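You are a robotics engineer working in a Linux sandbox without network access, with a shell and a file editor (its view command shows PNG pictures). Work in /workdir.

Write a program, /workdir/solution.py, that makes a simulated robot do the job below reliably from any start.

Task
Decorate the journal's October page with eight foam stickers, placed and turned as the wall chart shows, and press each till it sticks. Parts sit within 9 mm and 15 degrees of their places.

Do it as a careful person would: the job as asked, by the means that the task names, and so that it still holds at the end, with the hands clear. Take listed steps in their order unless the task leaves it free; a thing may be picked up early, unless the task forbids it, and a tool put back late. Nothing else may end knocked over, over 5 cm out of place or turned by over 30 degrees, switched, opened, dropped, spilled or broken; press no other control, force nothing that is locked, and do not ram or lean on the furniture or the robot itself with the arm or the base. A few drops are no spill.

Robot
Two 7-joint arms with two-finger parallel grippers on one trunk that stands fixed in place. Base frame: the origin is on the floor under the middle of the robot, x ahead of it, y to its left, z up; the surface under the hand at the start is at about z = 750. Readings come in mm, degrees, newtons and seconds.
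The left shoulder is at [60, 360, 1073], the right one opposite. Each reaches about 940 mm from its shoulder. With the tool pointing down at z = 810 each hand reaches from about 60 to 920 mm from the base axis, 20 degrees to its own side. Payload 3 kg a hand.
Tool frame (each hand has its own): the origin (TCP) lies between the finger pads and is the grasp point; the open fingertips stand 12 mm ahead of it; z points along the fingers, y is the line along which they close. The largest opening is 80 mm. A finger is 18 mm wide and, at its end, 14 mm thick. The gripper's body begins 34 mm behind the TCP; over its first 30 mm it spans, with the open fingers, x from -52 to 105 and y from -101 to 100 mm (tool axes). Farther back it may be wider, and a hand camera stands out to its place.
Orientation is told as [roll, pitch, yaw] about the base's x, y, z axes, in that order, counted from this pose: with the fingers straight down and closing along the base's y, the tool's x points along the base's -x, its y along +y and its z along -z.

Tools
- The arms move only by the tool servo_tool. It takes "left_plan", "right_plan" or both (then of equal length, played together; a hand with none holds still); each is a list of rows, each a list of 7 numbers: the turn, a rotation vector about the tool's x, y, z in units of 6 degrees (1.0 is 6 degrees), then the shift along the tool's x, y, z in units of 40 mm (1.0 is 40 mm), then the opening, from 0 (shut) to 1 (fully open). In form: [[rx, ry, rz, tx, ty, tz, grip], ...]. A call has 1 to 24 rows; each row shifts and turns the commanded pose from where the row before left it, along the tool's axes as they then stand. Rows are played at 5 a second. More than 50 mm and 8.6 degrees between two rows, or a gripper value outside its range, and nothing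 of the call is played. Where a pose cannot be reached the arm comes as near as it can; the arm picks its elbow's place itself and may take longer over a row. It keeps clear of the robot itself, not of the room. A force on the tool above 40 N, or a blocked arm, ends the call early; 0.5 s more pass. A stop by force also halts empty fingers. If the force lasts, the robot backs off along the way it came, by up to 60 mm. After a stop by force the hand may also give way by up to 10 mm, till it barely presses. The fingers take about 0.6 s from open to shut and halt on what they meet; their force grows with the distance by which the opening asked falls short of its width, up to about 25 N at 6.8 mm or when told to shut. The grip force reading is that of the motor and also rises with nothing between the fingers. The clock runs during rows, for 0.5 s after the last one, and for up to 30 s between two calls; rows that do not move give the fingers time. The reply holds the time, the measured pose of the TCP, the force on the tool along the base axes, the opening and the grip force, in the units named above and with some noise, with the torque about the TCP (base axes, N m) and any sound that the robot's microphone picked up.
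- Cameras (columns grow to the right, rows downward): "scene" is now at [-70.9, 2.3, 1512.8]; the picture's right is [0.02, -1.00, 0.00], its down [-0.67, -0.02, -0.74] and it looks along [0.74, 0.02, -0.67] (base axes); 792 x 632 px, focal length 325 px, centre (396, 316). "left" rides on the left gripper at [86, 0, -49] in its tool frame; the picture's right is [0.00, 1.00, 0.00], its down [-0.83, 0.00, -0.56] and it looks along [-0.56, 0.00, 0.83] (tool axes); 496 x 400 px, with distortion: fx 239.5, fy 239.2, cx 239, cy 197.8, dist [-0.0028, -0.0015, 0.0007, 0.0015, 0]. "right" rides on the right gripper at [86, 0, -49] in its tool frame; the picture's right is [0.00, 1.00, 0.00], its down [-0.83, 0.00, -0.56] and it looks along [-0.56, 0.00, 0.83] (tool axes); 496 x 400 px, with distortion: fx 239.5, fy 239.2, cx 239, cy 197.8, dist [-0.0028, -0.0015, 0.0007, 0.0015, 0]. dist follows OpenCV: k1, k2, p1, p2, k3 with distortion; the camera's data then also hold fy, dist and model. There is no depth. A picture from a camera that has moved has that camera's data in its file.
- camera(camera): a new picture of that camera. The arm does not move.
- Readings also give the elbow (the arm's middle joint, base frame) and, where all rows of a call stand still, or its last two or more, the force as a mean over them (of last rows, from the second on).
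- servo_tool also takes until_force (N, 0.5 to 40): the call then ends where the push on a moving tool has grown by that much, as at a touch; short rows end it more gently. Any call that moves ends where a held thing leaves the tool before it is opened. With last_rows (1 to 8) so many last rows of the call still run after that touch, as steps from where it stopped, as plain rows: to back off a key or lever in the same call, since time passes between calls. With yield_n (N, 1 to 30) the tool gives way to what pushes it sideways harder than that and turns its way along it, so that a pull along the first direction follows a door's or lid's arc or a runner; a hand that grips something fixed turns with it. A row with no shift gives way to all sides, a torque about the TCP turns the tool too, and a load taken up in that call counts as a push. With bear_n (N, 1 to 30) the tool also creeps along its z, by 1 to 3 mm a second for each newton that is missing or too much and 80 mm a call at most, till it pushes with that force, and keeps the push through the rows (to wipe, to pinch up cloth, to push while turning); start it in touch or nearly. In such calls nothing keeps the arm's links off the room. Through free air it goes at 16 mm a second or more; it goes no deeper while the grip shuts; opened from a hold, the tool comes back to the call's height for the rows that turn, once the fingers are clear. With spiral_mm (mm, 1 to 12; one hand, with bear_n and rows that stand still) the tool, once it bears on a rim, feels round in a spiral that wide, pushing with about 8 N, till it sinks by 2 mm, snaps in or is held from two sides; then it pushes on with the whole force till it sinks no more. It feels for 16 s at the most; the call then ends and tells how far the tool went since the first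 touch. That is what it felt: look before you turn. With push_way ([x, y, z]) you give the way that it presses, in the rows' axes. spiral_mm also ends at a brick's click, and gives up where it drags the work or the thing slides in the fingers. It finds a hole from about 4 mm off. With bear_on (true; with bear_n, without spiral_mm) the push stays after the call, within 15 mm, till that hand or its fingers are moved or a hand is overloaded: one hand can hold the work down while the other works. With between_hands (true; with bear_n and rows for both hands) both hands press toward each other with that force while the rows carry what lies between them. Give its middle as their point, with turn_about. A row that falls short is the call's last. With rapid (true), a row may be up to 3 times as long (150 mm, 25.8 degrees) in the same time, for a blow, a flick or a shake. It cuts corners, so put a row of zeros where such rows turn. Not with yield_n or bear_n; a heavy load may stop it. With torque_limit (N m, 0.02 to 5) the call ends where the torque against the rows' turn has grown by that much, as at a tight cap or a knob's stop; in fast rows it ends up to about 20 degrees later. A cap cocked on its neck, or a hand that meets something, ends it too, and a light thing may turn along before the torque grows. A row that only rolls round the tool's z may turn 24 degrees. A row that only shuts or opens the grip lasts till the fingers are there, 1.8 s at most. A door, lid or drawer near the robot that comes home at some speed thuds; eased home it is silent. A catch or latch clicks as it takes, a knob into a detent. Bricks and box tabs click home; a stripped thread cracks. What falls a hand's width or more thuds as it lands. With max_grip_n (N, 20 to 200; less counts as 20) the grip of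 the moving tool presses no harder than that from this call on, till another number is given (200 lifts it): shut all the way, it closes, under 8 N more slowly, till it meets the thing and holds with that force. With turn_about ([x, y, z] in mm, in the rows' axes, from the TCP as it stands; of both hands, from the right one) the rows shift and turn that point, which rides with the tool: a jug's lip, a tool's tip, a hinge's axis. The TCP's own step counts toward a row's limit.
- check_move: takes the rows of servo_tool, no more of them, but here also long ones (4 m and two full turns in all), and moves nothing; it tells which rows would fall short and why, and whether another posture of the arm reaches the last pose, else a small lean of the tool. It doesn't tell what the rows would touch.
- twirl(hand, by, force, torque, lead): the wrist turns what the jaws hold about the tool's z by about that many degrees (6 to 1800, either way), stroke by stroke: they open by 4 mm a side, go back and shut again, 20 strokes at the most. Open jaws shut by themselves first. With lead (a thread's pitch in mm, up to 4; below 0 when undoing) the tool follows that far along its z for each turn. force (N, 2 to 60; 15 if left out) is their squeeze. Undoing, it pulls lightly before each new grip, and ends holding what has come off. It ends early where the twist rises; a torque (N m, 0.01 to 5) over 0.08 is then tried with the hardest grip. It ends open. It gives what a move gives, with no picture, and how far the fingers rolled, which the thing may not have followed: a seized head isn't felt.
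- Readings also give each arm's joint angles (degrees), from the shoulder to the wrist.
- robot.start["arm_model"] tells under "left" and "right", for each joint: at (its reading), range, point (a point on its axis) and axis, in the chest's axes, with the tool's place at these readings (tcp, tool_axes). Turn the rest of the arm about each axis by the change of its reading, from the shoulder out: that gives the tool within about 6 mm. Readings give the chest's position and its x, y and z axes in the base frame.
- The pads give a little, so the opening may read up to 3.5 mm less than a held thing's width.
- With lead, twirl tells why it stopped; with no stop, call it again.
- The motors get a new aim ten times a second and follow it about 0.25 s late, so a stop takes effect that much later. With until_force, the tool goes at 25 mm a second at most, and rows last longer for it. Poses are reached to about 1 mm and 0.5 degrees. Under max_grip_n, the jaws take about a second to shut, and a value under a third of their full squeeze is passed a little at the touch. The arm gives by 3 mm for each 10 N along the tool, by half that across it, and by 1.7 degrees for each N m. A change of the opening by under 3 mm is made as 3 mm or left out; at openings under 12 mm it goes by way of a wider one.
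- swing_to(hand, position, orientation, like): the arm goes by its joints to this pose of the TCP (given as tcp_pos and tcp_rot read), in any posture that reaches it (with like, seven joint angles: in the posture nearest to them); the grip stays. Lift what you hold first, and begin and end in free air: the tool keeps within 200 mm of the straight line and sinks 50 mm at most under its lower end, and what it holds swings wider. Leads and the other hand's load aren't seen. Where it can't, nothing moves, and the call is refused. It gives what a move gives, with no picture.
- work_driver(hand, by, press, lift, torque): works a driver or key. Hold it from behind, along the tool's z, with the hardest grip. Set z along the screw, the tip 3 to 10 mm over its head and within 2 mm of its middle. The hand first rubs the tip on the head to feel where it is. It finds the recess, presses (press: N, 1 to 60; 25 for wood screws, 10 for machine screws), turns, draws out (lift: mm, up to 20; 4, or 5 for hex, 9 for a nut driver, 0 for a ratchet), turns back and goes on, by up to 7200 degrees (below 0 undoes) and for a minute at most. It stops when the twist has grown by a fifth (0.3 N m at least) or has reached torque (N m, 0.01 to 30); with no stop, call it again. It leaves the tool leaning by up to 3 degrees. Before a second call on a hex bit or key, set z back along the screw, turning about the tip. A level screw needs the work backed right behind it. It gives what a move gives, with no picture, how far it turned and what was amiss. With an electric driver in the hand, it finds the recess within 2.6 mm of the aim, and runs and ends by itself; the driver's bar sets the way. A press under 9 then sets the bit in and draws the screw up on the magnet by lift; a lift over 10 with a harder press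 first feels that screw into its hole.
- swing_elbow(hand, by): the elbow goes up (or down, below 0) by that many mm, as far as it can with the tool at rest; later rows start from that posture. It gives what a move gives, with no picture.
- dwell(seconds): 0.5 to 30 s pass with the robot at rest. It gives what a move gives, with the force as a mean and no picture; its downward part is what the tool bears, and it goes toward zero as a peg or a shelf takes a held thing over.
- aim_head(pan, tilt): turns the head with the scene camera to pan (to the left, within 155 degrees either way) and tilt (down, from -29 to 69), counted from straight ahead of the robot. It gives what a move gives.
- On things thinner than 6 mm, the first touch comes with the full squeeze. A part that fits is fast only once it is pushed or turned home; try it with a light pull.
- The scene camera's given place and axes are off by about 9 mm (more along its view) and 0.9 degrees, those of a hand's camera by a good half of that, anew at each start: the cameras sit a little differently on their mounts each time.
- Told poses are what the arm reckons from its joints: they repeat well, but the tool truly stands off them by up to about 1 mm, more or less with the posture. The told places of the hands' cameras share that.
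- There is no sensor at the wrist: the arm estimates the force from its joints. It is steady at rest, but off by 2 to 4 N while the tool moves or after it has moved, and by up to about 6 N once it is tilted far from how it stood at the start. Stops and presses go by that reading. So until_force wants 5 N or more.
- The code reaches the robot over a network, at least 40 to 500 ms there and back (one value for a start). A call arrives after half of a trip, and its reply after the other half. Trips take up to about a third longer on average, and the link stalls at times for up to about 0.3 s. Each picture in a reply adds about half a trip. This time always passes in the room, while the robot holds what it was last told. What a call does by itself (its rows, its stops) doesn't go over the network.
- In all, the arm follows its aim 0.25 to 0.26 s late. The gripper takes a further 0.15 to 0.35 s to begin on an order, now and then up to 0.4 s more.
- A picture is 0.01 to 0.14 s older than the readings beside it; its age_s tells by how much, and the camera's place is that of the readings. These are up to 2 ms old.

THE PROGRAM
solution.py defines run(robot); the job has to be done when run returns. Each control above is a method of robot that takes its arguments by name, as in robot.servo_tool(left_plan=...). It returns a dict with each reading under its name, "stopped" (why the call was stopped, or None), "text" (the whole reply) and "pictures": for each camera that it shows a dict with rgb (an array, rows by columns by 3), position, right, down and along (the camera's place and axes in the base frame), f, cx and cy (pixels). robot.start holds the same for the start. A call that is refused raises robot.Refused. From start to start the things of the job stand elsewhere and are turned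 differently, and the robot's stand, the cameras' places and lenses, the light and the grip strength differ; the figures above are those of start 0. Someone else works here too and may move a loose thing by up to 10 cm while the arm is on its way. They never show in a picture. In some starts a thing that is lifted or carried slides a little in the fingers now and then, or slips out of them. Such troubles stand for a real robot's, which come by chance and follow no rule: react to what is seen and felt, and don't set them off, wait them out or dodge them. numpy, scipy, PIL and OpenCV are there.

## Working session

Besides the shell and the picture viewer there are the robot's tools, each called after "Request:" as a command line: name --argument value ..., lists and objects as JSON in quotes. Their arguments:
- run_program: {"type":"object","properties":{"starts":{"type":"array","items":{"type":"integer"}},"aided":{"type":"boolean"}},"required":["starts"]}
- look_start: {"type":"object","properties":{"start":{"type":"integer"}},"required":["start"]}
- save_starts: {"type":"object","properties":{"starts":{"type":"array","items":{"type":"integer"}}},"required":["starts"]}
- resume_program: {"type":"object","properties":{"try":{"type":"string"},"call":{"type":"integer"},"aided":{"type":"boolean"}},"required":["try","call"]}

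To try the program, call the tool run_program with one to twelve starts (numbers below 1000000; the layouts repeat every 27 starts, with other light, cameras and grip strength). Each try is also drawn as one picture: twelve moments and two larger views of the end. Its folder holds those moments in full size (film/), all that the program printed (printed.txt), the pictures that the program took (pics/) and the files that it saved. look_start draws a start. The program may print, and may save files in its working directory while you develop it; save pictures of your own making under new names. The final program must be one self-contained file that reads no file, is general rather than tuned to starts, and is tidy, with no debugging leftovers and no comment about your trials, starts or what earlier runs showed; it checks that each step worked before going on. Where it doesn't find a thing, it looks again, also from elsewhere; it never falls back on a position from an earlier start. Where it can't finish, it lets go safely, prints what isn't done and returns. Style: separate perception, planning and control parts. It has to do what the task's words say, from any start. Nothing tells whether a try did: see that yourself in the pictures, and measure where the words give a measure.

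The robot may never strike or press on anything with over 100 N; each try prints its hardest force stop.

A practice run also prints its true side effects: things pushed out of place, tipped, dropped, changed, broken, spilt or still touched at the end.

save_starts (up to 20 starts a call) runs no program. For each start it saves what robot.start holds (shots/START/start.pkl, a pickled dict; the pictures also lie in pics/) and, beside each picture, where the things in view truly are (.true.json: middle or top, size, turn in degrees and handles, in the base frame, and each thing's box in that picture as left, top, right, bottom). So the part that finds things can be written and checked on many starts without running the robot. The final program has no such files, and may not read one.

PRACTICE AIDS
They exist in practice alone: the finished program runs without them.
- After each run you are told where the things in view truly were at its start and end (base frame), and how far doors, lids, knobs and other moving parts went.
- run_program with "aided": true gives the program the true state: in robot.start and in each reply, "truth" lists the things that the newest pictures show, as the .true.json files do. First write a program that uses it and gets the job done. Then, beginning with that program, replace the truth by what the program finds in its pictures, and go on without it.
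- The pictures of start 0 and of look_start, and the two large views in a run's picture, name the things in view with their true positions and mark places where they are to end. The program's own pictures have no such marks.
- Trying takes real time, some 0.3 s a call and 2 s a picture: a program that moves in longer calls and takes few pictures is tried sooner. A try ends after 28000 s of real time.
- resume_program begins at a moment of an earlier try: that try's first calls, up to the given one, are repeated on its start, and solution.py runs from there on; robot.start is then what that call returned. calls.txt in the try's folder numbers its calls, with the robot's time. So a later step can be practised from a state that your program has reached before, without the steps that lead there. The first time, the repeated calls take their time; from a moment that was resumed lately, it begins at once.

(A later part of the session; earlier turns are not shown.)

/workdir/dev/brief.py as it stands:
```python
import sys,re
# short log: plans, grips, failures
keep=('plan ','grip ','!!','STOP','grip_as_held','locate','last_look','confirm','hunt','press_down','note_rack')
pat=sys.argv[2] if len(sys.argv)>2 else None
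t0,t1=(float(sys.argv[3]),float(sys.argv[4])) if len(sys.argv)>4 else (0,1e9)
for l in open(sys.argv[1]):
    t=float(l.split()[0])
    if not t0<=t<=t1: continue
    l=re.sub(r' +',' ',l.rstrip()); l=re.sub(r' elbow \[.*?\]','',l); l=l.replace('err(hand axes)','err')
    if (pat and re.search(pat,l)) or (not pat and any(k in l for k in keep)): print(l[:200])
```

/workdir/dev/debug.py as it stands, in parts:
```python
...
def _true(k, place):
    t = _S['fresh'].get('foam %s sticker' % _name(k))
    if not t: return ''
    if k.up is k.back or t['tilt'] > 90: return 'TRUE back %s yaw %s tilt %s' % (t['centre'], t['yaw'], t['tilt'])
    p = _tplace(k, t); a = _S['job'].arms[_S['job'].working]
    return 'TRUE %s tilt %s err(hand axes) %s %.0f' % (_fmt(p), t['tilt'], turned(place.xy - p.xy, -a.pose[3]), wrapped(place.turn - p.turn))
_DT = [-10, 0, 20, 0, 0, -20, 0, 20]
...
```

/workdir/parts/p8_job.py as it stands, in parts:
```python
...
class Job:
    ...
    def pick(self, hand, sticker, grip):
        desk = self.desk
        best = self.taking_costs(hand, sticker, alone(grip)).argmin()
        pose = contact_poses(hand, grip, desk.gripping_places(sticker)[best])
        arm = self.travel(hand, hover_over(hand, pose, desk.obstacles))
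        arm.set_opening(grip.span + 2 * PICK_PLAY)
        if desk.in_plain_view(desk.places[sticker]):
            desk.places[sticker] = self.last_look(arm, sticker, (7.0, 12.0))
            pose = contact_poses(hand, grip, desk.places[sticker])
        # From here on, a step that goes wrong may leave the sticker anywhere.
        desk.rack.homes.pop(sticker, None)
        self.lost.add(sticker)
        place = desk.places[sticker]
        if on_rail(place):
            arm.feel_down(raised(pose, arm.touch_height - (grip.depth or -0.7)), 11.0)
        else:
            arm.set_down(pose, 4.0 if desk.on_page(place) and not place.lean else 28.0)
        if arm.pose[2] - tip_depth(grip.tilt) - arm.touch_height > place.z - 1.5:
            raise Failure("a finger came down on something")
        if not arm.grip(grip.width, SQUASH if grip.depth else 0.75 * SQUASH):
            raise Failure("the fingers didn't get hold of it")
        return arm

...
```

```bash
cd /workdir && for d in runs/031_*; do grep -B7 "pick Failure a finger came" $d/log.txt | grep -E "  pick |last_look|feel_down" | sed -e 's/  */ /g' -e 's/elbow.*//' -e 's/err(hand axes)//' -e 's/\[7.00 12.00\]//' -e 's/ F \[.*//' -e 's/ o[0-9.]* w.*>//' | awk -v s=${d: -4} '/ pick /{printf "\n%s %s", s, $0; next} {$1="";$2=""; printf " |%s", $0}'; done | sed -e 's/last_look [a-z]* [a-z ]* ->/LL/' -e 's/feel_down/FD/' | cut -c1-250; echo; grep -h "passed its limit" runs/031_*/log.txt | sed 's/  */ /g' | cut -c1-220
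```

```text
2027  252.7 c126 pick right donut <x-0.0 y0.1 yaw180 t0 d0.0 |  FD [ 725.5 -198.3 772. 0.4 0. ] 28.00 4.50 -> True right pose [ 726. -198.1 794.1 0.5 -0. ]
2027  293.8 c149 pick right donut <x1.5 y-0.3 yaw156 t0 d0.0 |  FD [ 723.7 -196.5 772. -1.8 0. ] 28.00 4.50 -> True right pose [ 723.6 -196.5 793.8 -2.2 0.2]
2029  130.8 c74 pick right ice lolly <x1.1 y0.7 yaw318 t14 d0.0 |  LL (659.7 -207.8 754.0 98.7) |  FD [ 658.9 -206.8 763.8 56.7 14. ] 28.00 4.50 -> True right pose [ 658.4 -206.9 773.6 56.9 14. ]
2029  172.0 c96 pick right ice lolly <x1.1 y0.7 yaw318 t14 d0.0 |  LL (659.5 -207.6 754.0 99.0) |  FD [ 658.7 -206.6 763.8 57. 14. ] 28.00 4.50 -> True right pose [ 659. -208. 773.3 57.3 14. ]
2029  214.4 c119 pick right ice lolly <x0.9 y0.8 yaw318 t20 d0.0 |  LL (659.7 -207.8 754.0 99.2) |  FD [ 658.7 -207. 764.4 57.2 20. ] 28.00 4.50 -> True right pose [ 659.2 -207.4 773.7 56.8 20. ]
2029  256.1 c141 pick right ice lolly <x1.1 y0.7 yaw318 t14 d0.0 |  LL (659.6 -207.8 754.0 99.3) |  FD [ 658.8 -206.9 763.8 57.3 14. ] 28.00 4.50 -> True right pose [ 658.6 -208. 773.4 57.3 13.9]
2029  297.1 c163 pick right ice lolly <x0.9 y0.8 yaw318 t20 d0.0 |  LL (659.6 -207.7 754.0 98.8) |  FD [ 658.6 -206.9 764.4 56.8 20. ] 28.00 4.50 -> True right pose [ 658.9 -207.1 773.8 56.6 19.9]
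2030  274.3 c155 pick right cheesecake <x3.1 y4.7 yaw60 t-14 d0.0 |  FD [ 784.1 -139.9 773.8 143.9 -14. ] 28.00 4.50 -> True right pose [ 783.4 -139.8 787.4 143.8 -13.8]
2030  314.7 c176 pick right cheesecake <x3.1 y4.7 yaw60 t-14 d0.0 |  FD [ 783.7 -140. 773.8 144.3 -14. ] 28.00 4.50 -> True right pose [ 782.6 -139.7 787. 144.1 -14.1]
2030  980.9 c532 pick right ice cream <x6.3 y-0.6 yaw12 t0 d0.0 |  LL (442.5 -146.5 754.0 72.9) TRUE back [439.0, -148.0, 752.0] yaw 153.0 tilt 180 |  FD [ 444.9 -140.7 762. 84.9 0. ] 28.00 4.50 -> True right pose [ 445.5 -141. 768.4 84.8 0.2]
2030 1201.5 c649 pick right ice cream <x1.6 y4.4 yaw300 t0 d0.0 |  LL (457.0 -121.8 754.0 86.8) TRUE back [454.0, -124.0, 752.0] yaw 167.0 tilt 180 |  FD [ 452.7 -120. 762. 26.8 0. ] 28.00 4.50 -> True right pose [ 453.1 -120. 768.6 26.5 0. ]
2030 1462.2 c783 pick right strawberry <x0.4 y1.5 yaw84 t0 d0.0 |  LL (456.9 -127.5 754.0 120.0) TRUE (456.0 -128.2 754.0 121.0) tilt 0 [-1. -0.2] -1 |  FD [ 455.4 -127.9 762. 204. 0. ] 28.00 4.50 -> True right pose [ 455.3 -127.2 768.8 203.8 0. ]
2030 1510.8 c808 pick right strawberry <x0.4 y0.7 yaw330 t0 d0.0 |  LL (456.2 -127.7 754.0 119.7) TRUE (456.0 -128.2 754.0 121.0) tilt 0 [ 0.4 -0.2] -1 |  FD [ 455.4 -127.7 762. 89.7 0. ] 28.00 4.50 -> True right pose [ 455.4 -127. 768.6 89.7 0.2]
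2031  585.7 c270 pick right macaron <x-0.0 y-0.0 yaw180 t0 d0.0 |  LL (533.9 56.9 754.0 -132.7) |  FD [533.9 57. 762. 47.3 0. ] 28.00 4.50 -> True right pose [534. 57. 773.9 47.3 -0.1]
2032  603.1 c320 pick right ice cream <x5.3 y-1.2 yaw18 t20 d0.0 |  FD [ 702.8 -191.1 774.4 19. 20. ] 28.00 4.50 -> False right pose [ 702.7 -191.7 771.1 18.7 20. ]
2033  320.3 c163 pick left cheesecake <x-2.3 y4.0 yaw312 t0 d0.0 |  LL (582.3 -35.0 754.0 49.0) TRUE (582.8 -35.3 754.0 49.0) tilt 0 [-0.4 0.3] -0 |  FD [577.8 -34. 762. 1. 0. ] 28.00 4.50 -> True left pose [577.6 -33.8 770. 1. 0.2]
2033  358.5 c185 pick left cheesecake <x-1.3 y2.9 yaw312 t8 d0.0 |  LL (582.1 -35.1 754.0 49.2) TRUE (582.8 -35.3 754.0 49.0) tilt 0 [-0.7 0.2] 0 |  FD [579. -34.2 763.1 1.2 8. ] 28.00 4.50 -> True left pose [579.1 -35.3 770.9 1.2 7.7]
2033  395.3 c207 pick left cheesecake <x-2.4 y3.8 yaw300 t0 d0.0 |  LL (582.5 -34.8 754.0 48.8) TRUE (582.8 -35.3 754.0 49.0) tilt 0 [-0.3 0.4] -0 |  FD [578.1 -34.1 762. -11.2 0. ] 28.00 4.50 -> True left pose [577.7 -34.6 769.9 -11.2 0. ]
2033  788.1 c448 pick left cupcake <x1.2 y-1.2 yaw288 t8 d0.0 |  LL (607.2 -61.6 754.0 -134.0) TRUE (609.5 -61.9 754.0 -134.0) tilt 0 [2.2 0.8] -0 |  FD [ 605.5 -61.6 763.1 -206. 8. ] 28.00 4.50 -> True left pose [ 606.5 -62.5 771. -206. 7.9]
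2033  827.0 c470 pick left cupcake <x0.5 y4.6 yaw276 t8 d0.0 |  LL (607.1 -61.4 754.0 -134.0) TRUE (609.5 -61.9 754.0 -134.0) tilt 0 [2.1 1. ] 0 |  FD [ 610.1 -64.9 763.1 -218. 8. ] 28.00 4.50 -> True left pose [ 610.3 -66.5 771.2 -217.9 8. ]

 191.0 c105 STOP stopped in row 1 (right hand): the force on the tool passed its limit right pose [ 658. -207.9 773.7 57.2 13.8] F [-1.6 -0.7 2.4] open 51.0 asked 51.2 sq 0.0 elbow [-13 48 33 99 -42 56 -15] z1228
1031.2 c568 STOP stopped in row 1 (left hand): the force on the tool passed its limit a left pose [718.7 -7.8 773.1 0.9 -0.2] F [-2. 0.9 5.8] open 43.5 asked 30.0 sq 3.8 elbow [ 11 64 27 67 -30 54 43] z1141
```

```bash
cd /workdir && python3 dev/brief.py runs/031_start2029/log.txt 'plan|!! [pl]|grip |locate|confirm' 60 340 | cut -c1-170 | head -40; echo; python3 dev/brief.py runs/031_start2026/log.txt 'hunt|let_go_mov|confirm|locate' 960 1080 | cut -c1-170 | head -12; echo;  python3 dev/brief.py runs/031_start2028/log.txt 'plan|!! [pl]|grip |locate|confirm' 700 830 | cut -c1-170 | head -12
```

```text
 76.0 c47 locate ice lolly -> (754.7 -87.7 782.0 23.6) off [229.64 23.79] TRUE (755.5 -85.9 782.0 24.0) tilt 0 err [-0.7 -1.8] -0
 76.0 c47 plan [[-0.18 right <x0.3 y-1.9 yaw60 t0 d5.0 o35.5 w32.5 c-0.3>] (548.7 150.3 761.0 -60.2)]
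 94.2 c53 grip 32.52 6.00 -> True right pose [756. -89.6 787. 83.2 0.1] F [ 0.4 0.1 -0.1] open 27.8 asked 26.5 sq 4.3 z1146
 125.7 c71 confirm relief (660.4 -206.9 754.0 99.1) -> (659.7 -207.8 754.0 98.9)
 125.7 c71 locate ice lolly -> (659.7 -207.8 754.0 98.9) off [336.48 99.12]
 125.7 c71 !! transfer Impasse no grip on it is within reach and clear of other things
 130.8 c74 locate ice lolly -> (659.8 -207.2 754.0 98.7) off [335.88 98.88]
 130.8 c74 plan [[67.40 right <x1.1 y0.7 yaw318 t14 d0.0 o32.2 w32.2 c1.2>] (548.7 150.3 761.0 -0.2)]
 147.8 c82 !! pick Failure a finger came down on something
 172.0 c96 confirm relief (660.1 -207.7 754.0 99.0) -> (659.4 -207.8 754.0 99.1)
 172.0 c96 locate ice lolly -> (659.4 -207.8 754.0 99.1) off [336.43 99.26]
 172.0 c96 plan [[67.49 right <x1.1 y0.7 yaw318 t14 d0.0 o32.2 w32.2 c1.2>] (548.7 150.3 761.0 -0.2)]
 189.9 c104 !! pick Failure a finger came down on something
 214.4 c119 confirm relief (660.0 -207.7 754.0 99.3) -> (659.5 -207.9 754.0 98.6)
 214.4 c119 locate ice lolly -> (659.5 -207.9 754.0 98.6) off [336.57 98.81]
 214.4 c119 plan [[67.74 right <x0.9 y0.8 yaw318 t20 d0.0 o32.2 w32.2 c2.0>] (548.7 150.3 761.0 -0.2)]
 232.2 c127 !! pick Failure a finger came down on something
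 256.1 c141 confirm relief (659.7 -207.8 754.0 98.8) -> (659.4 -207.7 754.0 98.8)
 256.1 c141 locate ice lolly -> (659.4 -207.7 754.0 98.8) off [336.37 99.00]
 256.1 c141 plan [[67.42 right <x1.1 y0.7 yaw318 t14 d0.0 o32.2 w32.2 c1.2>] (548.7 150.3 761.0 -0.2)]
 273.4 c149 !! pick Failure a finger came down on something
 297.1 c163 confirm relief (659.8 -207.7 754.0 99.0) -> (659.4 -207.9 754.0 99.0)
 297.1 c163 locate ice lolly -> (659.4 -207.9 754.0 99.0) off [336.52 99.15]
 297.1 c163 plan [[67.80 right <x0.9 y0.8 yaw318 t20 d0.0 o32.2 w32.2 c2.0>] (548.7 150.3 761.0 -0.2)]
 314.4 c171 !! pick Failure a finger came down on something
 338.6 c185 confirm relief (660.0 -207.6 754.0 98.6) -> (659.5 -207.7 754.0 99.0)
 338.6 c185 locate ice lolly -> (659.5 -207.7 754.0 99.0) off [336.40 99.16]

 967.5 c450 confirm relief (509.0 435.4 754.0 -167.3) -> (510.5 430.7 754.0 -164.9)
 967.5 c450 locate cheesecake -> (510.5 430.7 754.0 -164.9) off [199.79 164.50] TRUE back [381.0, 170.0, 752.0] yaw -63.0 tilt 0
 972.2 c453 locate cheesecake -> (510.4 430.1 754.0 -163.1) off [199.21 162.69] TRUE back [381.0, 170.0, 752.0] yaw -63.0 tilt 0
 989.2 c461 hunt cheesecake
1025.5 c474 confirm relief (872.2 -141.4 770.3 28.8 lean -8 37) -> None
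1034.5 c480 confirm relief (768.8 -17.3 823.1 89.5 lean -14 -42) -> None
1039.9 c483 confirm relief (749.4 -149.8 754.0 -74.2) -> None
1055.3 c493 confirm relief (700.2 173.6 754.0 17.0) -> None
1061.9 c499 confirm relief (697.4 175.3 761.0 17.7) -> None
1073.9 c508 confirm relief (511.6 169.9 754.0 -75.1) -> None
1079.2 c511 confirm relief (605.7 313.5 761.0 -68.7) -> None
1079.2 c511 !! hunt Impasse it wasn't found

 708.4 c356 grip 21.56 4.50 -> True right pose [ 811.3 -166.9 790.9 132. -0.2] F [-0.1 -0.1 2.9] open 18.4 asked 17.1 sq 3.7 z1105
 738.0 c375 confirm relief (509.1 74.0 754.0 46.3) -> None
 743.5 c381 confirm relief (509.7 75.4 761.0 47.0) -> None
 752.8 c390 confirm tint (493.1 146.9 754.0 -11.5) -> (493.9 145.4 758.0 -8.0 lean -1 -23)
 752.8 c390 locate cheesecake -> (493.9 145.4 759.4 -8.0 lean -1 -23) off [34.44 7.90] TRUE (494.6 145.5 759.0 -7.0) tilt 22 err [0.4 0.7] -1
 752.8 c390 plan [[12.82 right <x1.9 y-0.6 yaw0 t14 d0.0 o29.9 w27.6 c8.2>] None]
 777.2 c397 grip 27.60 4.50 -> False right pose [494.4 145.4 770.5 -7.9 13.7] F [ 0.3 -0.3 2.2] open 20.1 asked 19.9 sq 0.0 z1196
 777.2 c397 !! pick Failure the fingers didn't get hold of it
 796.1 c411 confirm relief (508.1 76.3 761.0 45.9) -> None
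 801.3 c417 confirm relief (512.8 68.0 754.0 -79.8) -> None
 828.1 c427 confirm relief (834.5 -98.9 769.8 108.5 lean 34 42) -> None
```

```bash
cd /workdir && ls && ls dev parts && cat build.sh && wc -l parts/*
```

```text
__pycache__
build.sh
dev
parts
pics
runs
shots
solution.py
start0
view
dev:
base.py
brief.py
crop.py
debug.py
e1.py
e10.py
e11.py
e12.py
e13.py
e14.py
e15.py
e16.py
e17.py
e18.py
e19.py
e2.py
e3.py
e4.py
e5.py
e6.py
e7.py
e8.py
e9.py
ed.py
errlog.py
errs.py
fin.py
flips.py
flips2.py
geo.py
grips.py
knock.py
lib.py
lost.py
mkconf.py
mont.py
outl.pkl
parts_024
parts_025
parts_027
parts_028
parts_029
parts_030
picks.py
picof.py
pics_between.py
presslog.py
set.pkl
slips.py
sum.sh
t_alt.py
t_back.py
t_back2.py
t_cal.py
t_cal2.py
t_cal3.py
t_cal4.py
t_cal5.py
t_cal6.py
t_cal7.py
t_cal8.py
t_chart.py
t_chart0.py
t_close.py
t_conf.py
t_conf2.py
t_conf3.py
t_desk.py
t_draw.py
t_far.py
t_fit.py
t_gq.py
t_gripdraw.py
t_hover.py
t_l14.py
t_l14b.py
t_last.py
t_layer.py
t_lean.py
t_lean2.py
t_lolly.py
t_lolly2.py
t_match.py
t_match2.py
t_out.py
t_outl2.py
t_outl3.py
t_outl4.py
t_outl5.py
t_pads.py
t_pens.py
t_plan.py
t_plan2.py
t_plan3.py
t_prof.py
t_route.py
t_set.py
t_shape.py
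t_stereo.py
t_straw.py
t_stroke.py
t_tall.py

parts:
p0_head.py
p1_geometry.py
p2_view.py
p3_patterns.py
p4_chart.py
p5_desk.py
p6_planning.py
p7_control.py
p8_job.py
#!/bin/bash
cd /workdir; cat parts/p*.py > solution.py
for f in "$@"; do cat dev/$f.py >> solution.py; done
python3 -m py_compile solution.py && wc -l solution.py
    56 parts/p0_head.py
   126 parts/p1_geometry.py
   157 parts/p2_view.py
   127 parts/p3_patterns.py
   192 parts/p4_chart.py
   141 parts/p5_desk.py
   493 parts/p6_planning.py
   198 parts/p7_control.py
   693 parts/p8_job.py
  2183 total
```

```bash
cd /workdir && cat parts/p8*
```

```text
# ---------------------------------------------------------------------------------------------
# The job
# ---------------------------------------------------------------------------------------------

CLOSE_ENOUGH = (4.0, 6.0)     # offset and turn at which a sticker is left where it lies
GOOD_ENOUGH = (6.0, 10.0)     # the same, once it has been moved several times
TOLERANCE = (9.0, 15.0)
PRESS_FORCE, PRESS_SECONDS = 9.0, 2.0
LEAST_LEAN = 12.0             # a sticker that seems to lean less is handled as a level one
CLEAR_COST = 25.0             # a dearer move would bring the fingers onto something
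MOVES_IN_A_ROW, MOST_MOVES, MOST_VAIN_HUNTS = 5, 14, 3    # for each sticker
ROUNDS = 4


def within(offset, limits):
    return offset[0] <= limits[0] and offset[1] <= limits[1]


class Desk:
    """What is known of the things on the desk."""

    def __init__(self, obstacles, page):
        self.obstacles, self.page = obstacles, page
        self.places = {}     # of the stickers, where they were last seen or let go
        self.rack = None

    def on_page(self, place, margin=0.0):
        over = np.all(np.abs(self.page.inward(place.xy)) < PAGE_SIZE / 2 + margin)
        return over and place.z < RAIL_Z

    def in_plain_view(self, place):
        """Whether a sticker at this place lies level, with no rail to hide it."""
        return not place.lean and (place.z > RAIL_Z or not self.rack.covers(place.xy))

    def page_moved_to(self, page):
        for sticker, place in self.places.items():
            if self.on_page(place):
                self.places[sticker] = page.carrying(place.relative_to(self.page))
        self.page = page

    def rack_moved(self, seen):
        """Follow the rack after some of the untouched stickers on it, and those after the rack."""
        self.rack.follow(seen)
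        for sticker, home in self.rack.homes.items():
            self.places[sticker] = seen.get(sticker, self.rack.place.carrying(home))

    def grounds(self, point, reach):
        """The heights that a sticker can rest on within reach of a point."""
        beyond_page = np.max(np.abs(self.page.inward(point)) - PAGE_SIZE / 2)
        heights = [] if beyond_page < -reach or self.rack.covers(point, -reach) else [TABLE_Z]
        if beyond_page < reach:
            heights += [PAGE_Z]
        if self.rack.covers(point, reach):
            heights += [RACK_FLOOR_Z, RAIL_Z]
        return heights

    def settled(self, sticker, place):
        """A roughly measured place, corrected by what the sticker must be resting on."""
        if place.lean < LEAST_LEAN:
            place = Place(*place[:4])
        error = min(sticker.lowest_at(place) - np.array(self.grounds(place.xy, 15.0)), key=abs)
        return place._replace(z=place.z - error) if abs(error) < 3.0 + place.lean / 10 else place

    def gripping_places(self, sticker):
        """Level places to take a sticker at; for a leaning one, also lower and toward its foot."""
        place = self.places[sticker]
        if not place.lean:
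            return [place]
        downhill = np.array([place.lean_y, -place.lean_x]) / place.lean
        tips = [z for z in [*self.grounds(place.xy, 30.0), place.z - 8.0]
                if max(place.z - 16.0, TABLE_Z) <= z < place.z - 1.0]
        return [Place(*(place.xy + aside * downhill), z + THICKNESS, place.turn)
                for z, aside in product(tips or [TABLE_Z], (0.0, 4.0, 8.0, 12.0))]

    def around(self, handled):
        """What is in the way when a sticker is handled."""
        spine = PAGE_SIZE[1] / 2
        facing_page = grid(np.arange(-105.0, 106.0, 3.0), np.arange(spine + 1, spine + 40, 4.0))
        this_page = grid(np.linspace(-0.5, 0.5, 53), np.linspace(-0.5, 0.5, 35)) * PAGE_SIZE
        points = [self.rack.tops(),
                  at_height(self.page.outward(this_page.reshape(-1, 2)), self.page.z),
                  at_height(self.page.outward(facing_page.reshape(-1, 2)), self.page.z + 8.0)]
        for sticker, place in self.places.items():
            if sticker is not handled:
                rings = np.r_[sticker.outline[::3], 0.5 * sticker.outline[::12]]
                points.append(place.on_face(turned(rings, place.turn)))
        return Surroundings(self.obstacles, np.concatenate(points))

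    def raised_things(self, handled):
        clutter = self.around(handled).clutter
        return clutter[np.abs(clutter[:, 2] - self.page.z) > 1.0, :2]

    def goal_is_free(self, sticker):
        room = np.float32(self.page.carrying(sticker.goal).outward(sticker.face.outline))
        return not any(cv2.intersectConvexConvex(room, np.float32(place.outward(other.outline)))[0]
                       for other, place in self.places.items() if other is not sticker)

    def table_spots(self):
        """Points of the table before the journal."""
        ahead = -PAGE_SIZE[0] / 2 - np.array([75.0, 110.0, 145.0])
        return self.page.outward(grid(ahead, np.arange(-240.0, 121.0, 40.0)).reshape(-1, 2))

    def resting_places(self, sticker, lettering):
        """Free places on the page where a sticker can be laid to be gripped anew."""
        spots = grid(np.arange(-80.0, 81.0, 8.0), np.arange(-44.0, 45.0, 8.0)).reshape(-1, 2)
        taken = np.r_[self.page.inward(self.raised_things(sticker)), lettering.points[::20]]
        room = cKDTree(taken).query(spots)[0] - np.linalg.norm(sticker.outline, axis=1).max()
        room = np.minimum(room, 8.0) - 0.01 * np.linalg.norm(spots - [-50, -20], axis=1)
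        chosen = []
        for spot in spots[np.argsort(-room)[:np.sum(room > -2.0)]]:
            if all(np.linalg.norm(spot - other) > 35 for other in chosen):
                chosen.append(spot)
        return [self.page.carrying(Place(*spot, THICKNESS, turn))
                for spot in chosen[:4] for turn in (0, 30, -30, 60, -60, 90, -90, 135, -135, 180)]


def places_to_look(middle):
    """A point, then points around it, the nearest first."""
    offsets = grid(*[170.0 * np.arange(-3, 4)] * 2).reshape(-1, 2)
    points = middle + offsets[np.argsort(np.linalg.norm(offsets, axis=1), kind="stable")]
    return [point for point in points if 380 < point[0] < 950 and abs(point[1]) < 500]


class Job:
    def __init__(self, robot):
        self.arms = {hand: Arm(robot, hand) for hand in HANDS}
        self.working = None
        self.desk = self.lettering = None
        self.stickers = []
        self.penalties = defaultdict(float)    # sticker's side -> added costs of its grips
        self.lost = set()      # stickers whose place and height must be found anew
        self.ways = {}         # sticker -> points that it was carried over, the last first
        self.moves, self.vain_hunts = Counter(), Counter()
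        self.placed, self.pressed = set(), set()
        self.troubles = {}

    # --- moving ---

    def go(self, arm, pose, pace=40.0):
        arm.follow(plan_route(arm.hand, arm.pose, pose, self.desk.obstacles, arm.holding), pace)

    def travel(self, hand, pose):
        """Take an empty hand to a pose, with the other one out of the way."""
        arm = self.arms[hand]
        if self.working != hand or arm.wound_up:
            self.park()
        self.working = hand
        try:
            self.go(arm, pose)
        except OutOfReach:
            self.park()
            self.working = hand
            self.go(arm, pose)
        return arm

    def park(self):
        """Take the working hand aside, and unwind its arm there."""
        arm = self.arms.get(self.working)
        if arm is None:
            return
        try:
            self.go(arm, PARKED[arm.hand])
        except OutOfReach:
            if np.linalg.norm(arm.pose[:3] - PARKED[arm.hand][:3]) > 100.0:
                raise
        if arm.wound_up or np.linalg.norm(arm.pose - PARKED[arm.hand]) > 5.0:
            arm.swing_home()
        self.working = None

    def with_change_of_arm(self, hand, cost):
        return cost + (0.0 if hand == self.working else 0.7)

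    def overview(self, point, z, distance, frames=1):
        """A steep view of a point of the desk by the better placed arm; None if out of reach."""
        plans = {hand: plan_view(hand, np.r_[point, z], distance, self.desk.obstacles, arm.pose)
                 for hand, arm in self.arms.items()}
        hand = min(HANDS, key=lambda hand: self.with_change_of_arm(hand, plans[hand][0]))
        cost, pose = plans[hand]
        if not np.isfinite(cost):
            return None
        self.arms[hand].set_opening(FULL_OPENING)
        try:
            return self.travel(hand, pose).look(frames)
        except OutOfReach:
            return None

    # --- getting ready ---

    def face_wall(self, arm):
        """Yield views of the wall ahead from several places."""
        side = np.sign(SHOULDER[arm.hand][1])
        for x, y, z in ((680, 250, 1100), (680, 80, 1100), (640, 420, 1100), (600, 200, 1220),
                        (660, 330, 1040), (620, 130, 1040), (600, 500, 1160)):
            arm.follow([np.array([x, side * y, z, 0.0, CAMERA_SLANT - 90.0])])
            yield arm.look()

    def calibrate(self, arm):
        """Measure how the camera sits, from views that show each pad against the bare wall."""
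        arm.set_opening(FULL_OPENING)
        marks = {}
        for view in self.face_wall(arm):
            marks = {side: pad_marks(view, side) or marks.get(side) for side in (-1, 1)}
            mount = measure_mount(view, marks) if all(marks.values()) else None
            if mount is not None:
                arm.mount = mount
                return
        raise Failure(f"the {arm.hand} camera doesn't show the finger pads")

    def study_chart(self, arm):
        """Find the chart, judge its distance from two views, and read it from close by."""
        for far in self.face_wall(arm):
            far_corners = find_chart_frame(far)
            if far_corners is None:
                continue
            closer = 70.0 * unit(far.rays(far_corners).mean(0))
            arm.follow([raised(arm.pose + np.r_[closer, 0, 0], 20.0)])
            near = arm.look()
            near_corners = find_chart_frame(near)
            if near_corners is None:
                continue
            frame = triangulate([far, near], [far_corners, near_corners])
            distance = max(np.ptp(frame[:, 2]) * near.lens[1, 1] / 250.0, 220.0)
            for farther, aside in ((1.0, 0.0), (1.1, 50.0), (1.25, -50.0)):
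                eye = frame.mean(0) + [-farther * distance, aside, 0.23 * farther * distance]
                pose = np.r_[eye - arm.axes @ CAMERA_AT, arm.pose[3:]]
                if np.isfinite(reach_costs(arm.hand, pose[None])[0]):
                    arm.follow([pose])
                    view = arm.look(frames=4)
                    corners = find_chart_frame(view)
                    chart = None if corners is None else read_chart(view, corners)
                    if chart:
                        return chart
        return None

    def scan(self, arm, point):
        """A view of the desk around a point from well above, and the stereo points in it."""
        middle = aimed_poses(np.r_[point, TABLE_Z], 390.0, [0.0], [10.0])[0]
        views = []
        for step in ((0, 0), (0, 40), (-40, 0), (0, -40), (40, 0)):
            arm.follow([middle + np.r_[step, 0, 0, 0]])
            views.append(arm.look())
        return views[0], stereo_points(views)

    def prepare(self):
        for arm in self.arms.values():
            arm.follow([raised(arm.pose, max(1050.0 - arm.pose[2], 0.0)), PARKED[arm.hand]])
        chart, scans = None, []
        for hand, point in (("left", (640, 180)), ("right", (700, -120))):
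            arm = self.arms[hand]
            self.calibrate(arm)
            chart = chart or self.study_chart(arm)
            scans.append(self.scan(arm, point))
            arm.follow([PARKED[hand]])
        if not chart:
            raise Failure("the wall chart couldn't be read")
        self.stickers, self.lettering = chart
        views, points = zip(*scans)
        ahead = views[0].on_level([views[0].lens[:2, 2]], PAGE_Z)[0]
        self.desk = Desk(Obstacles(np.concatenate(points)), Place(*ahead, PAGE_Z, 0.0))
        if not self.note_page(views[0], reach=220.0):
            self.see_page()
        self.find_rack(views[::-1])

    def stickers_around(self, point):
        """The places of the stickers that lie at the rails' height around a point."""
        places = {}
        for distance in (240.0, 290.0, 200.0):
            view = self.overview(point, RAIL_Z, distance)
            for sticker in self.stickers if view else ():
                seen = sticker.pattern.search(view, Place(*point, RAIL_Z + THICKNESS, 0.0), 140)
                if seen and seen.score > sticker.pattern.sure_score:
                    places[sticker] = seen.place
            if len(places) in (0, STICKER_COUNT):
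                break
            point = np.mean([place.xy for place in places.values()], 0)
        return places

    def find_rack(self, views):
        """Note where the stickers lie on the first green thing that carries most of them."""
        middle = np.mean([view.eye[:2] for view in views], 0)
        others = (self.overview(point, RAIL_Z, 330.0) for point in places_to_look(middle))
        for view in filter(None, chain(views, others)):
            for patch in green_patches(view):
                places = self.stickers_around(patch)
                if len(places) > STICKER_COUNT // 2:
                    self.desk.rack = Rack(places)
                    self.lost = set(self.stickers) - set(places)
                    self.desk.places = places | dict.fromkeys(self.lost, self.desk.rack.place)
                    return
        raise Failure("the rack with the stickers wasn't found")

    # --- looking ---

    def note_page(self, view, reach=130.0):
        page = self.desk.page
        seen = (self.lettering.search(view, page, 15, 8) if reach < 200 else None) \
            or self.lettering.search(view, page, reach, 45)
        if seen:
            self.desk.page_moved_to(seen.place)
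        return bool(seen)

    def see_page(self):
        """Measure the page's place; returns a view of the whole page."""
        for point in places_to_look(self.desk.page.xy):
            view = self.overview(point, PAGE_Z, 240.0)
            if view and self.note_page(view):
                if np.linalg.norm(self.desk.page.xy - point) < 25:
                    return view
                return self.see_page()
        raise Failure("the October page wasn't found")

    def note_rack(self, view, rack):
        """Look for the untouched stickers on a rack at this place, and follow it if they show."""
        homes = self.desk.rack.homes
        found = {sticker: sticker.pattern.search(view, rack.carrying(home), 20, 30)
                 for sticker, home in homes.items()}
        seen = {sticker: sighting.place for sticker, sighting in found.items() if sighting}
        if len(seen) > len(homes) / 2:
< truncated lines 321-384 >
..., np.clip(rough.z, TABLE_Z, RAIL_Z), 180.0, frames=2)
        if not (first and pattern.search(first, rough, 30, 30, leniency=0.1)):
            return None
        arm = self.arms[self.working]
        poses = arm.pose + np.outer([40.0, -40.0], np.r_[heading(arm.pose[3] + 90.0), 0, 0, 0])
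        self.go(arm, poses[pose_costs(arm.hand, poses, self.desk.obstacles).argmin()])
        faces = np.add(self.desk.grounds(rough.xy, 30.0), THICKNESS)
        return pattern.place_in_space([first, arm.look(frames=2)], rough, faces)

    def last_look(self, arm, sticker, limits):
        """From just above a sticker, measure its place once more."""
        expected = self.desk.places[sticker]
        seen = sticker.pattern.search(arm.look(), expected, 12, 30)
        if not (seen and within(seen.place.offset_from(expected), limits)):
            self.lost.add(sticker)
            raise Failure("it wasn't where it had been seen")
        return seen.place

    # --- handling ---

    def taking_costs(self, hand, sticker, grips):
        """For each of a sticker's gripping places, the costs of these grips there."""
        desk, around = self.desk, self.desk.around(sticker)
        return np.array([picking_costs(hand, grips, level, around)
                         + leaning_costs(grips, desk.places[sticker], level)
                         for level in desk.gripping_places(sticker)])

    def plan_move(self, sticker, most_cost):
        """The grip for a sticker's next move, and the resting place if the move ends at one."""
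        desk, grips = self.desk, grip_contacts(sticker.up).copy()
        source, around = desk.places[sticker], desk.around(sticker)
        grips.span += 0.1 * source.lean
        at_source = {hand: self.with_change_of_arm(hand, self.penalties[sticker.up])
                     + self.taking_costs(hand, sticker, grips).min(0) for hand in HANDS}
        if sticker.up is sticker.back:
            at_end = {hand: toppling_costs(hand, grips, source) for hand in HANDS}
        elif desk.goal_is_free(sticker):
            goal = desk.page.carrying(sticker.goal)
            at_end = {hand: laying_costs(hand, grips, goal, around) for hand in HANDS}
        else:
            raise Impasse("another sticker lies in its place")
        rests = desk.resting_places(sticker, self.lettering)
        return plan_transfer(grips, at_source, at_end, rests, around, most_cost)

    def discourage(self, side, grip, by):
        """Make like grips less welcome, should the sticker need moving again."""
        grips = grip_contacts(side)
        alike = np.abs(wrapped(2 * (grips.yaw - grip.yaw))) < 20
        self.penalties[side] += by * alike * (1 + 0.5 * (grips.tilt == grip.tilt))

    def transfer(self, sticker, most_cost):
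        """Move a sticker a step on: to its goal, onto its back, or to where that can be done."""
        desk = self.desk
        (_, hand, grip), rest = self.plan_move(sticker, most_cost)
        end_on_page = rest.relative_to(desk.page) if rest else sticker.goal
        if on_rail(desk.places[sticker]) and not (grip.depth or self.arms[hand].touches):
            self.feel_page(hand, sticker)
        self.moves[sticker] += 1
        self.discourage(sticker.up, grip, 0.4)
        self.ways.pop(sticker, None)
        self.pressed.clear()    # the fingers may brush any of them loose
        try:
            arm = self.pick(hand, sticker, grip)
        except Failure:
            self.discourage(sticker.up, grip, 1.2)
            raise
        arm.trail = [arm.pose]
        try:
            arm.follow([raised(arm.pose, 12.0 + grip.depth)], pace=4.0)
            if sticker.up is sticker.back and not rest:
                self.topple(arm, sticker, grip)
            else:
                self.lay(arm, sticker, grip, end_on_page)
        except Failure:
            desk.places[sticker] = Place(*arm.pose[:2], TABLE_Z + THICKNESS, 0.0)
            self.ways[sticker] = subdivided([*arm.trail, arm.pose], 20.0, 360.0)[::-1, :2]
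            raise

    def feel_page(self, hand, sticker):
        """Touch the page at a free place, so that the hand can then skim closely over a rail."""
        for rest in self.desk.resting_places(sticker, self.lettering):
            pose = within_twist(hand, np.array([*rest.xy, PAGE_Z + TIP_REACH, rest.turn, 0.0]))
            if approach_costs(hand, pose[None], self.desk.obstacles)[0] < 1.0:
                arm = self.travel(hand, hover_over(hand, pose, self.desk.obstacles))
                arm.set_opening(15.0)
                arm.set_down(pose)
                arm.follow([raised(pose, 20.0)])
                return

    def pick(self, hand, sticker, grip):
        desk = self.desk
        best = self.taking_costs(hand, sticker, alone(grip)).argmin()
        pose = contact_poses(hand, grip, desk.gripping_places(sticker)[best])
        arm = self.travel(hand, hover_over(hand, pose, desk.obstacles))
        arm.set_opening(grip.span + 2 * PICK_PLAY)
        if desk.in_plain_view(desk.places[sticker]):
            desk.places[sticker] = self.last_look(arm, sticker, (7.0, 12.0))
            pose = contact_poses(hand, grip, desk.places[sticker])
        # From here on, a step that goes wrong may leave the sticker anywhere.
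        desk.rack.homes.pop(sticker, None)
        self.lost.add(sticker)
        place = desk.places[sticker]
        if on_rail(place):
            arm.feel_down(raised(pose, arm.touch_height - (grip.depth or -0.7)), 11.0)
        else:
            arm.set_down(pose, 4.0 if desk.on_page(place) and not place.lean else 28.0)
        if arm.pose[2] - tip_depth(grip.tilt) - arm.touch_height > place.z - 1.5:
            raise Failure("a finger came down on something")
        if not arm.grip(grip.width, SQUASH if grip.depth else 0.75 * SQUASH):
            raise Failure("the fingers didn't get hold of it")
        return arm

    def carry(self, arm, pose):
        """Take a held sticker to a pose."""
        if arm.holding:
            self.go(arm, pose, pace=25.0)
        if not arm.holding:
            raise Failure("it slipped out of the fingers")

    def grip_as_held(self, arm, sticker, grip):
        """The grip as the camera shows it now; as it was, if the sticker doesn't show clearly."""
        hand = hand_place(arm.pose)
        turn = hand.turn - grip.yaw
        expected = Place(*(hand.xy - turned([grip.x, grip.y], turn)),
                         hand.z - tip_depth(grip.tilt) + THICKNESS + grip.depth, turn)
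        squash = np.clip(arm.opening / grip.width, 0.7, 1.0)
        seen = grip.tilt > -15 and sticker.pattern.search(arm.look(), expected, 10, 36, squash)
        if not seen:
            return grip
        held, relative = grip.copy(), hand.relative_to(seen.place)
        held.x, held.y, held.yaw = relative.x, relative.y, relative.turn
        return held

    def topple(self, arm, sticker, grip):
        """Let go of a held sticker upright and moving, so that it trips over onto its back."""
        desk = self.desk
        start, end = plan_stroke(arm.hand, arm.pose, desk.table_spots(),
                                 desk.around(sticker).clutter[:, :2], desk.obstacles)
        self.carry(arm, upright_over(start))
        try:
            arm.follow([raised(start, 60.0)])
            arm.raise_elbow()
            arm.follow([start], pace=20.0)
            arm.let_go_moving(end, grip.span + 25.0)
        finally:
            arm.follow([raised(arm.pose, 30.0), upright_over(arm.pose)])
        desk.places[sticker] = Place(*(0.6 * start + 0.4 * end)[:2], TABLE_Z + THICKNESS, 0.0)

    def lay(self, arm, sticker, grip, end_on_page):
        """Carry a held sticker to a place on the page, and let go of it there."""
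        desk, hand = self.desk, arm.hand
        planned = desk.page.carrying(end_on_page)
        laying = contact_poses(hand, grip, planned)
        for distance in (115.0, 200.0):
            cost, pose = plan_view(hand, np.r_[desk.page.xy, PAGE_Z], distance, desk.obstacles,
                                   laying, steadiness=3.0)
            if np.isfinite(cost):
                self.carry(arm, pose)
                if self.note_page(arm.look()):
                    break
        around, grips, end = desk.around(sticker), alone(grip), desk.page.carrying(end_on_page)
        if not within(end.offset_from(planned), (4.0, 2.0)):
            ends = [end, *desk.resting_places(sticker, self.lettering),
                    *(Place(*spot, TABLE_Z + THICKNESS, planned.turn) for spot in desk.table_spots())]
            end = next((end for end in ends
                        if laying_costs(hand, grips, end, around)[0] < CLEAR_COST), None)
            if end is None:
                raise Failure("there is no place to lay it with this grip")
        self.carry(arm, raised(contact_poses(hand, grip, end), 15.0))
        held = self.grip_as_held(arm, sticker, grip)
        if np.isfinite(pose_costs(hand, contact_poses(hand, held, end)[None], desk.obstacles)[0]):
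            grip = held
        pose = contact_poses(hand, grip, end)
        lift = LIFTS[release_costs(grips, pose[None], around).argmin()]
        if lift:
            arm.feel_down(raised(pose, arm.touch_height + lift), 4.0)
        else:
            arm.set_down(pose)
        arm.set_opening(grip.span + 2 * RELEASE_PLAY)
        desk.places[sticker] = end
        self.lost.discard(sticker)
        arm.follow([raised(arm.pose, 10.0)], pace=5.0)
        arm.set_opening(arm.asked_opening + 12.0)    # in case it still hangs on a pad
        arm.follow([raised(arm.pose, 12.0)], pace=12.0)

    def press(self, sticker):
        """Press a sticker onto the page with the shut fingertips."""
        place, contacts, costs = self.desk.places[sticker], press_contacts(), {}
        for hand, arm in self.arms.items():
            poses = raised(contact_poses(hand, contacts, place), THICKNESS)
            costs[hand] = (self.with_change_of_arm(hand, contacts.cost)
                           + approach_costs(hand, poses, self.desk.obstacles)
                           + 0.002 * np.abs(poses[:, 3] - arm.pose[3]))
        cost, hand, contact = cheapest(costs, contacts)
        if not np.isfinite(cost):
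            raise Failure("the fingers can't get at it")
        pose = contact_poses(hand, contact, place)
        arm = self.travel(hand, hover_over(hand, pose, self.desk.obstacles))
        place = self.last_look(arm, sticker, (6.0, 10.0))
        arm.set_opening(0.0)
        top = raised(contact_poses(hand, contact, place), THICKNESS)
        if arm.press_down(top, PRESS_FORCE, PRESS_SECONDS) < 0.8 * PRESS_FORCE:
            raise Failure("it wasn't pressed hard enough")

    # --- the steps of the job ---

    def offset(self, sticker):
        """How far a sticker is from its goal, by what was last seen."""
        return self.desk.places[sticker].offset_from(self.desk.page.carrying(sticker.goal))

    def lies_at_goal(self, sticker, limits):
        flat = sticker.up is sticker.face and not self.desk.places[sticker].lean
        return flat and within(self.offset(sticker), limits)

    def give_up_step(self, sticker, failure):
        self.troubles[sticker] = str(failure)
        self.let_go()

    def bring_to_goal(self, sticker, most_cost):
        """Look and move a sticker in turn, until it is seen to lie at its goal."""
        for moves_left in range(MOVES_IN_A_ROW, -1, -1):
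            try:
                self.locate(sticker)
                limits = CLOSE_ENOUGH if self.moves[sticker] < 3 else GOOD_ENOUGH
                if self.lies_at_goal(sticker, limits):
                    self.placed.add(sticker)
                    return
                if not moves_left or self.moves[sticker] >= MOST_MOVES:
                    raise Impasse("it couldn't be brought to its place")
                self.transfer(sticker, most_cost)
            except Failure as failure:
                self.give_up_step(sticker, failure)
                if isinstance(failure, Impasse):
                    return

    def fasten(self, sticker):
        """Press a placed sticker; after a press that didn't work, look for it and press anew."""
        for attempt in range(3):
            try:
                if attempt:
                    self.locate(sticker)
                if self.lies_at_goal(sticker, TOLERANCE):
                    self.press(sticker)
                    self.pressed.add(sticker)
                return
            except Failure as failure:
                self.give_up_step(sticker, failure)

    def inspect(self):
        """Look at the page, and strike off the stickers that aren't at their goals any more."""
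        for sticker in [sticker for sticker in self.stickers if sticker in self.placed]:
            try:
                self.locate(sticker)
                if not self.lies_at_goal(sticker, np.add(GOOD_ENOUGH, 1.0)):
                    raise Failure("it was shifted from its place")
            except Failure as failure:
                self.troubles[sticker] = str(failure)
                self.placed.discard(sticker)
                self.pressed.discard(sticker)

    def decorate(self):
        for _ in range(ROUNDS):
            for most_cost, sticker in product((CLEAR_COST, CLEAR_COST, np.inf), self.stickers):
                if sticker not in self.placed:
                    self.bring_to_goal(sticker, most_cost)
            for sticker in self.stickers:
                if sticker in self.placed - self.pressed:
                    self.fasten(sticker)
            self.inspect()
            if len(self.pressed) == len(self.stickers):
                return

    def let_go(self):
        """Free the working hand: set down what it holds, and lift it off the desk."""
        arm = self.arms.get(self.working)
        if arm is None:
            return
        if arm.holding:
            arm.shift(DOWN * (arm.pose[2] - TABLE_Z), 3.0, rest=0, until_force=6.0)
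            arm.shift(-DOWN, 1.0)
        if arm.asked_opening > 0.0:
            arm.set_opening(max(arm.asked_opening, arm.opening) + SQUASH + 2 * RELEASE_PLAY)
        arm.shift(-DOWN * max(CARRY_Z - arm.pose[2], 0.0), 10.0)

    def withdraw(self):
        self.let_go()
        self.park()

    def report(self):
        for sticker in self.stickers:
            if sticker in self.pressed:
                distance, turn = self.offset(sticker)
                print(f"Done: {sticker.name}, off by {distance:.1f} mm and {turn:.0f} degrees.")
            else:
                trouble = self.troubles.get(sticker, "it wasn't placed and pressed")
                print(f"Not done: {sticker.name}: {trouble}.")


def run(robot):
    job = Job(robot)
    try:
        job.prepare()
        job.decorate()
    except Failure as failure:
        print(f"The job was given up: {failure}.")
    try:
        job.withdraw()
    except Failure as failure:
        print(f"The hands couldn't be parked: {failure}.")
    job.report()
```

```bash
cd /workdir && sed -n 318,390p parts/p8_job.py; awk 'length>100{print FILENAME": "FNR}' parts/*.py
```

```text
                 for sticker, home in homes.items()}
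        seen = {sticker: sighting.place for sticker, sighting in found.items() if sighting}
        if len(seen) > len(homes) / 2:
            self.desk.rack_moved(seen)

    def locate(self, sticker):
        """Measure a sticker's place, and that of the page or rack that it lies on."""
        desk = self.desk
        if desk.on_page(desk.places[sticker], margin=10.0):
            view = self.see_page()
        else:
            view = self.overview(desk.places[sticker].xy, desk.places[sticker].z, 220.0)
            if view:
                self.note_rack(view, desk.rack.place)
        seen = None
        if view and sticker not in self.lost:
            seen = sticker.pattern.search(view, desk.places[sticker], 10, 30)
        if seen:
            desk.places[sticker] = seen.place
        else:
            self.find_again(sticker)
        return desk.places[sticker]

    def find_again(self, sticker):
        """Find a lost sticker; if it moved along with the rack, follow the rack too."""
        desk = self.desk
        self.lost.add(sticker)
        place, view = self.hunt(sticker)
        self.lost.discard(sticker)
        home = desk.rack.homes.get(sticker)
        if home and place.z > RAIL_Z and place.lean < LEAST_LEAN:
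            self.note_rack(view, place.carrying(Place(0, 0, 0, 0).relative_to(home)))
        desk.places[sticker] = desk.settled(sticker, place)
        if home and not within(place.offset_from(desk.rack.place.carrying(home)), (4.0, 8.0)):
            del desk.rack.homes[sticker]

    def hunt(self, sticker):
        """Look for a sticker along its last way and all around; returns its place and a view."""
        desk, last = self.desk, self.desk.places[sticker].xy
        if self.vain_hunts[sticker] >= MOST_VAIN_HUNTS:
            raise Impasse("it wasn't found")
        likely = [*self.ways.get(sticker, []), last, desk.rack.place.xy, desk.page.xy]
        visited = []
        for point in chain(likely, places_to_look(last)):
            # The sticker sheets beyond the journal show the same pictures.
            if np.all(desk.page.inward(point) > PAGE_SIZE / 2 * [-1.5, 1]) or any(
                    np.linalg.norm(point - other) < 80 for other in visited):
                continue
            visited.append(point)
            view = self.overview(point, PAGE_Z, 260.0 - 30.0 * self.vain_hunts[sticker], frames=2)
            if view is None:
                continue
            planes = [Place(*point, z + THICKNESS, 0.0) for z in desk.grounds(point, 120.0)]
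            if np.linalg.norm(point - desk.rack.place.xy) < 130:
                planes += desk.rack.slopes()
            for side in (sticker.face, sticker.back):
                for rough in side.pattern.likely_places(view, planes, 120):
                    place = self.confirm(side.pattern, rough)
                    if place:
                        sticker.up = side
                        return place, view
        self.vain_hunts[sticker] += 1
        raise Impasse("it wasn't found")

    def confirm(self, pattern, rough):
        """A sticker's place, height and lean from two near views, or None if it isn't there."""
        first = self.overview(rough.xy, np.clip(rough.z, TABLE_Z, RAIL_Z), 180.0, frames=2)
        if not (first and pattern.search(first, rough, 30, 30, leniency=0.1)):
            return None
        arm = self.arms[self.working]
        poses = arm.pose + np.outer([40.0, -40.0], np.r_[heading(arm.pose[3] + 90.0), 0, 0, 0])
        self.go(arm, poses[pose_costs(arm.hand, poses, self.desk.obstacles).argmin()])
        faces = np.add(self.desk.grounds(rough.xy, 30.0), THICKNESS)
parts/p8_job.py: 547
```

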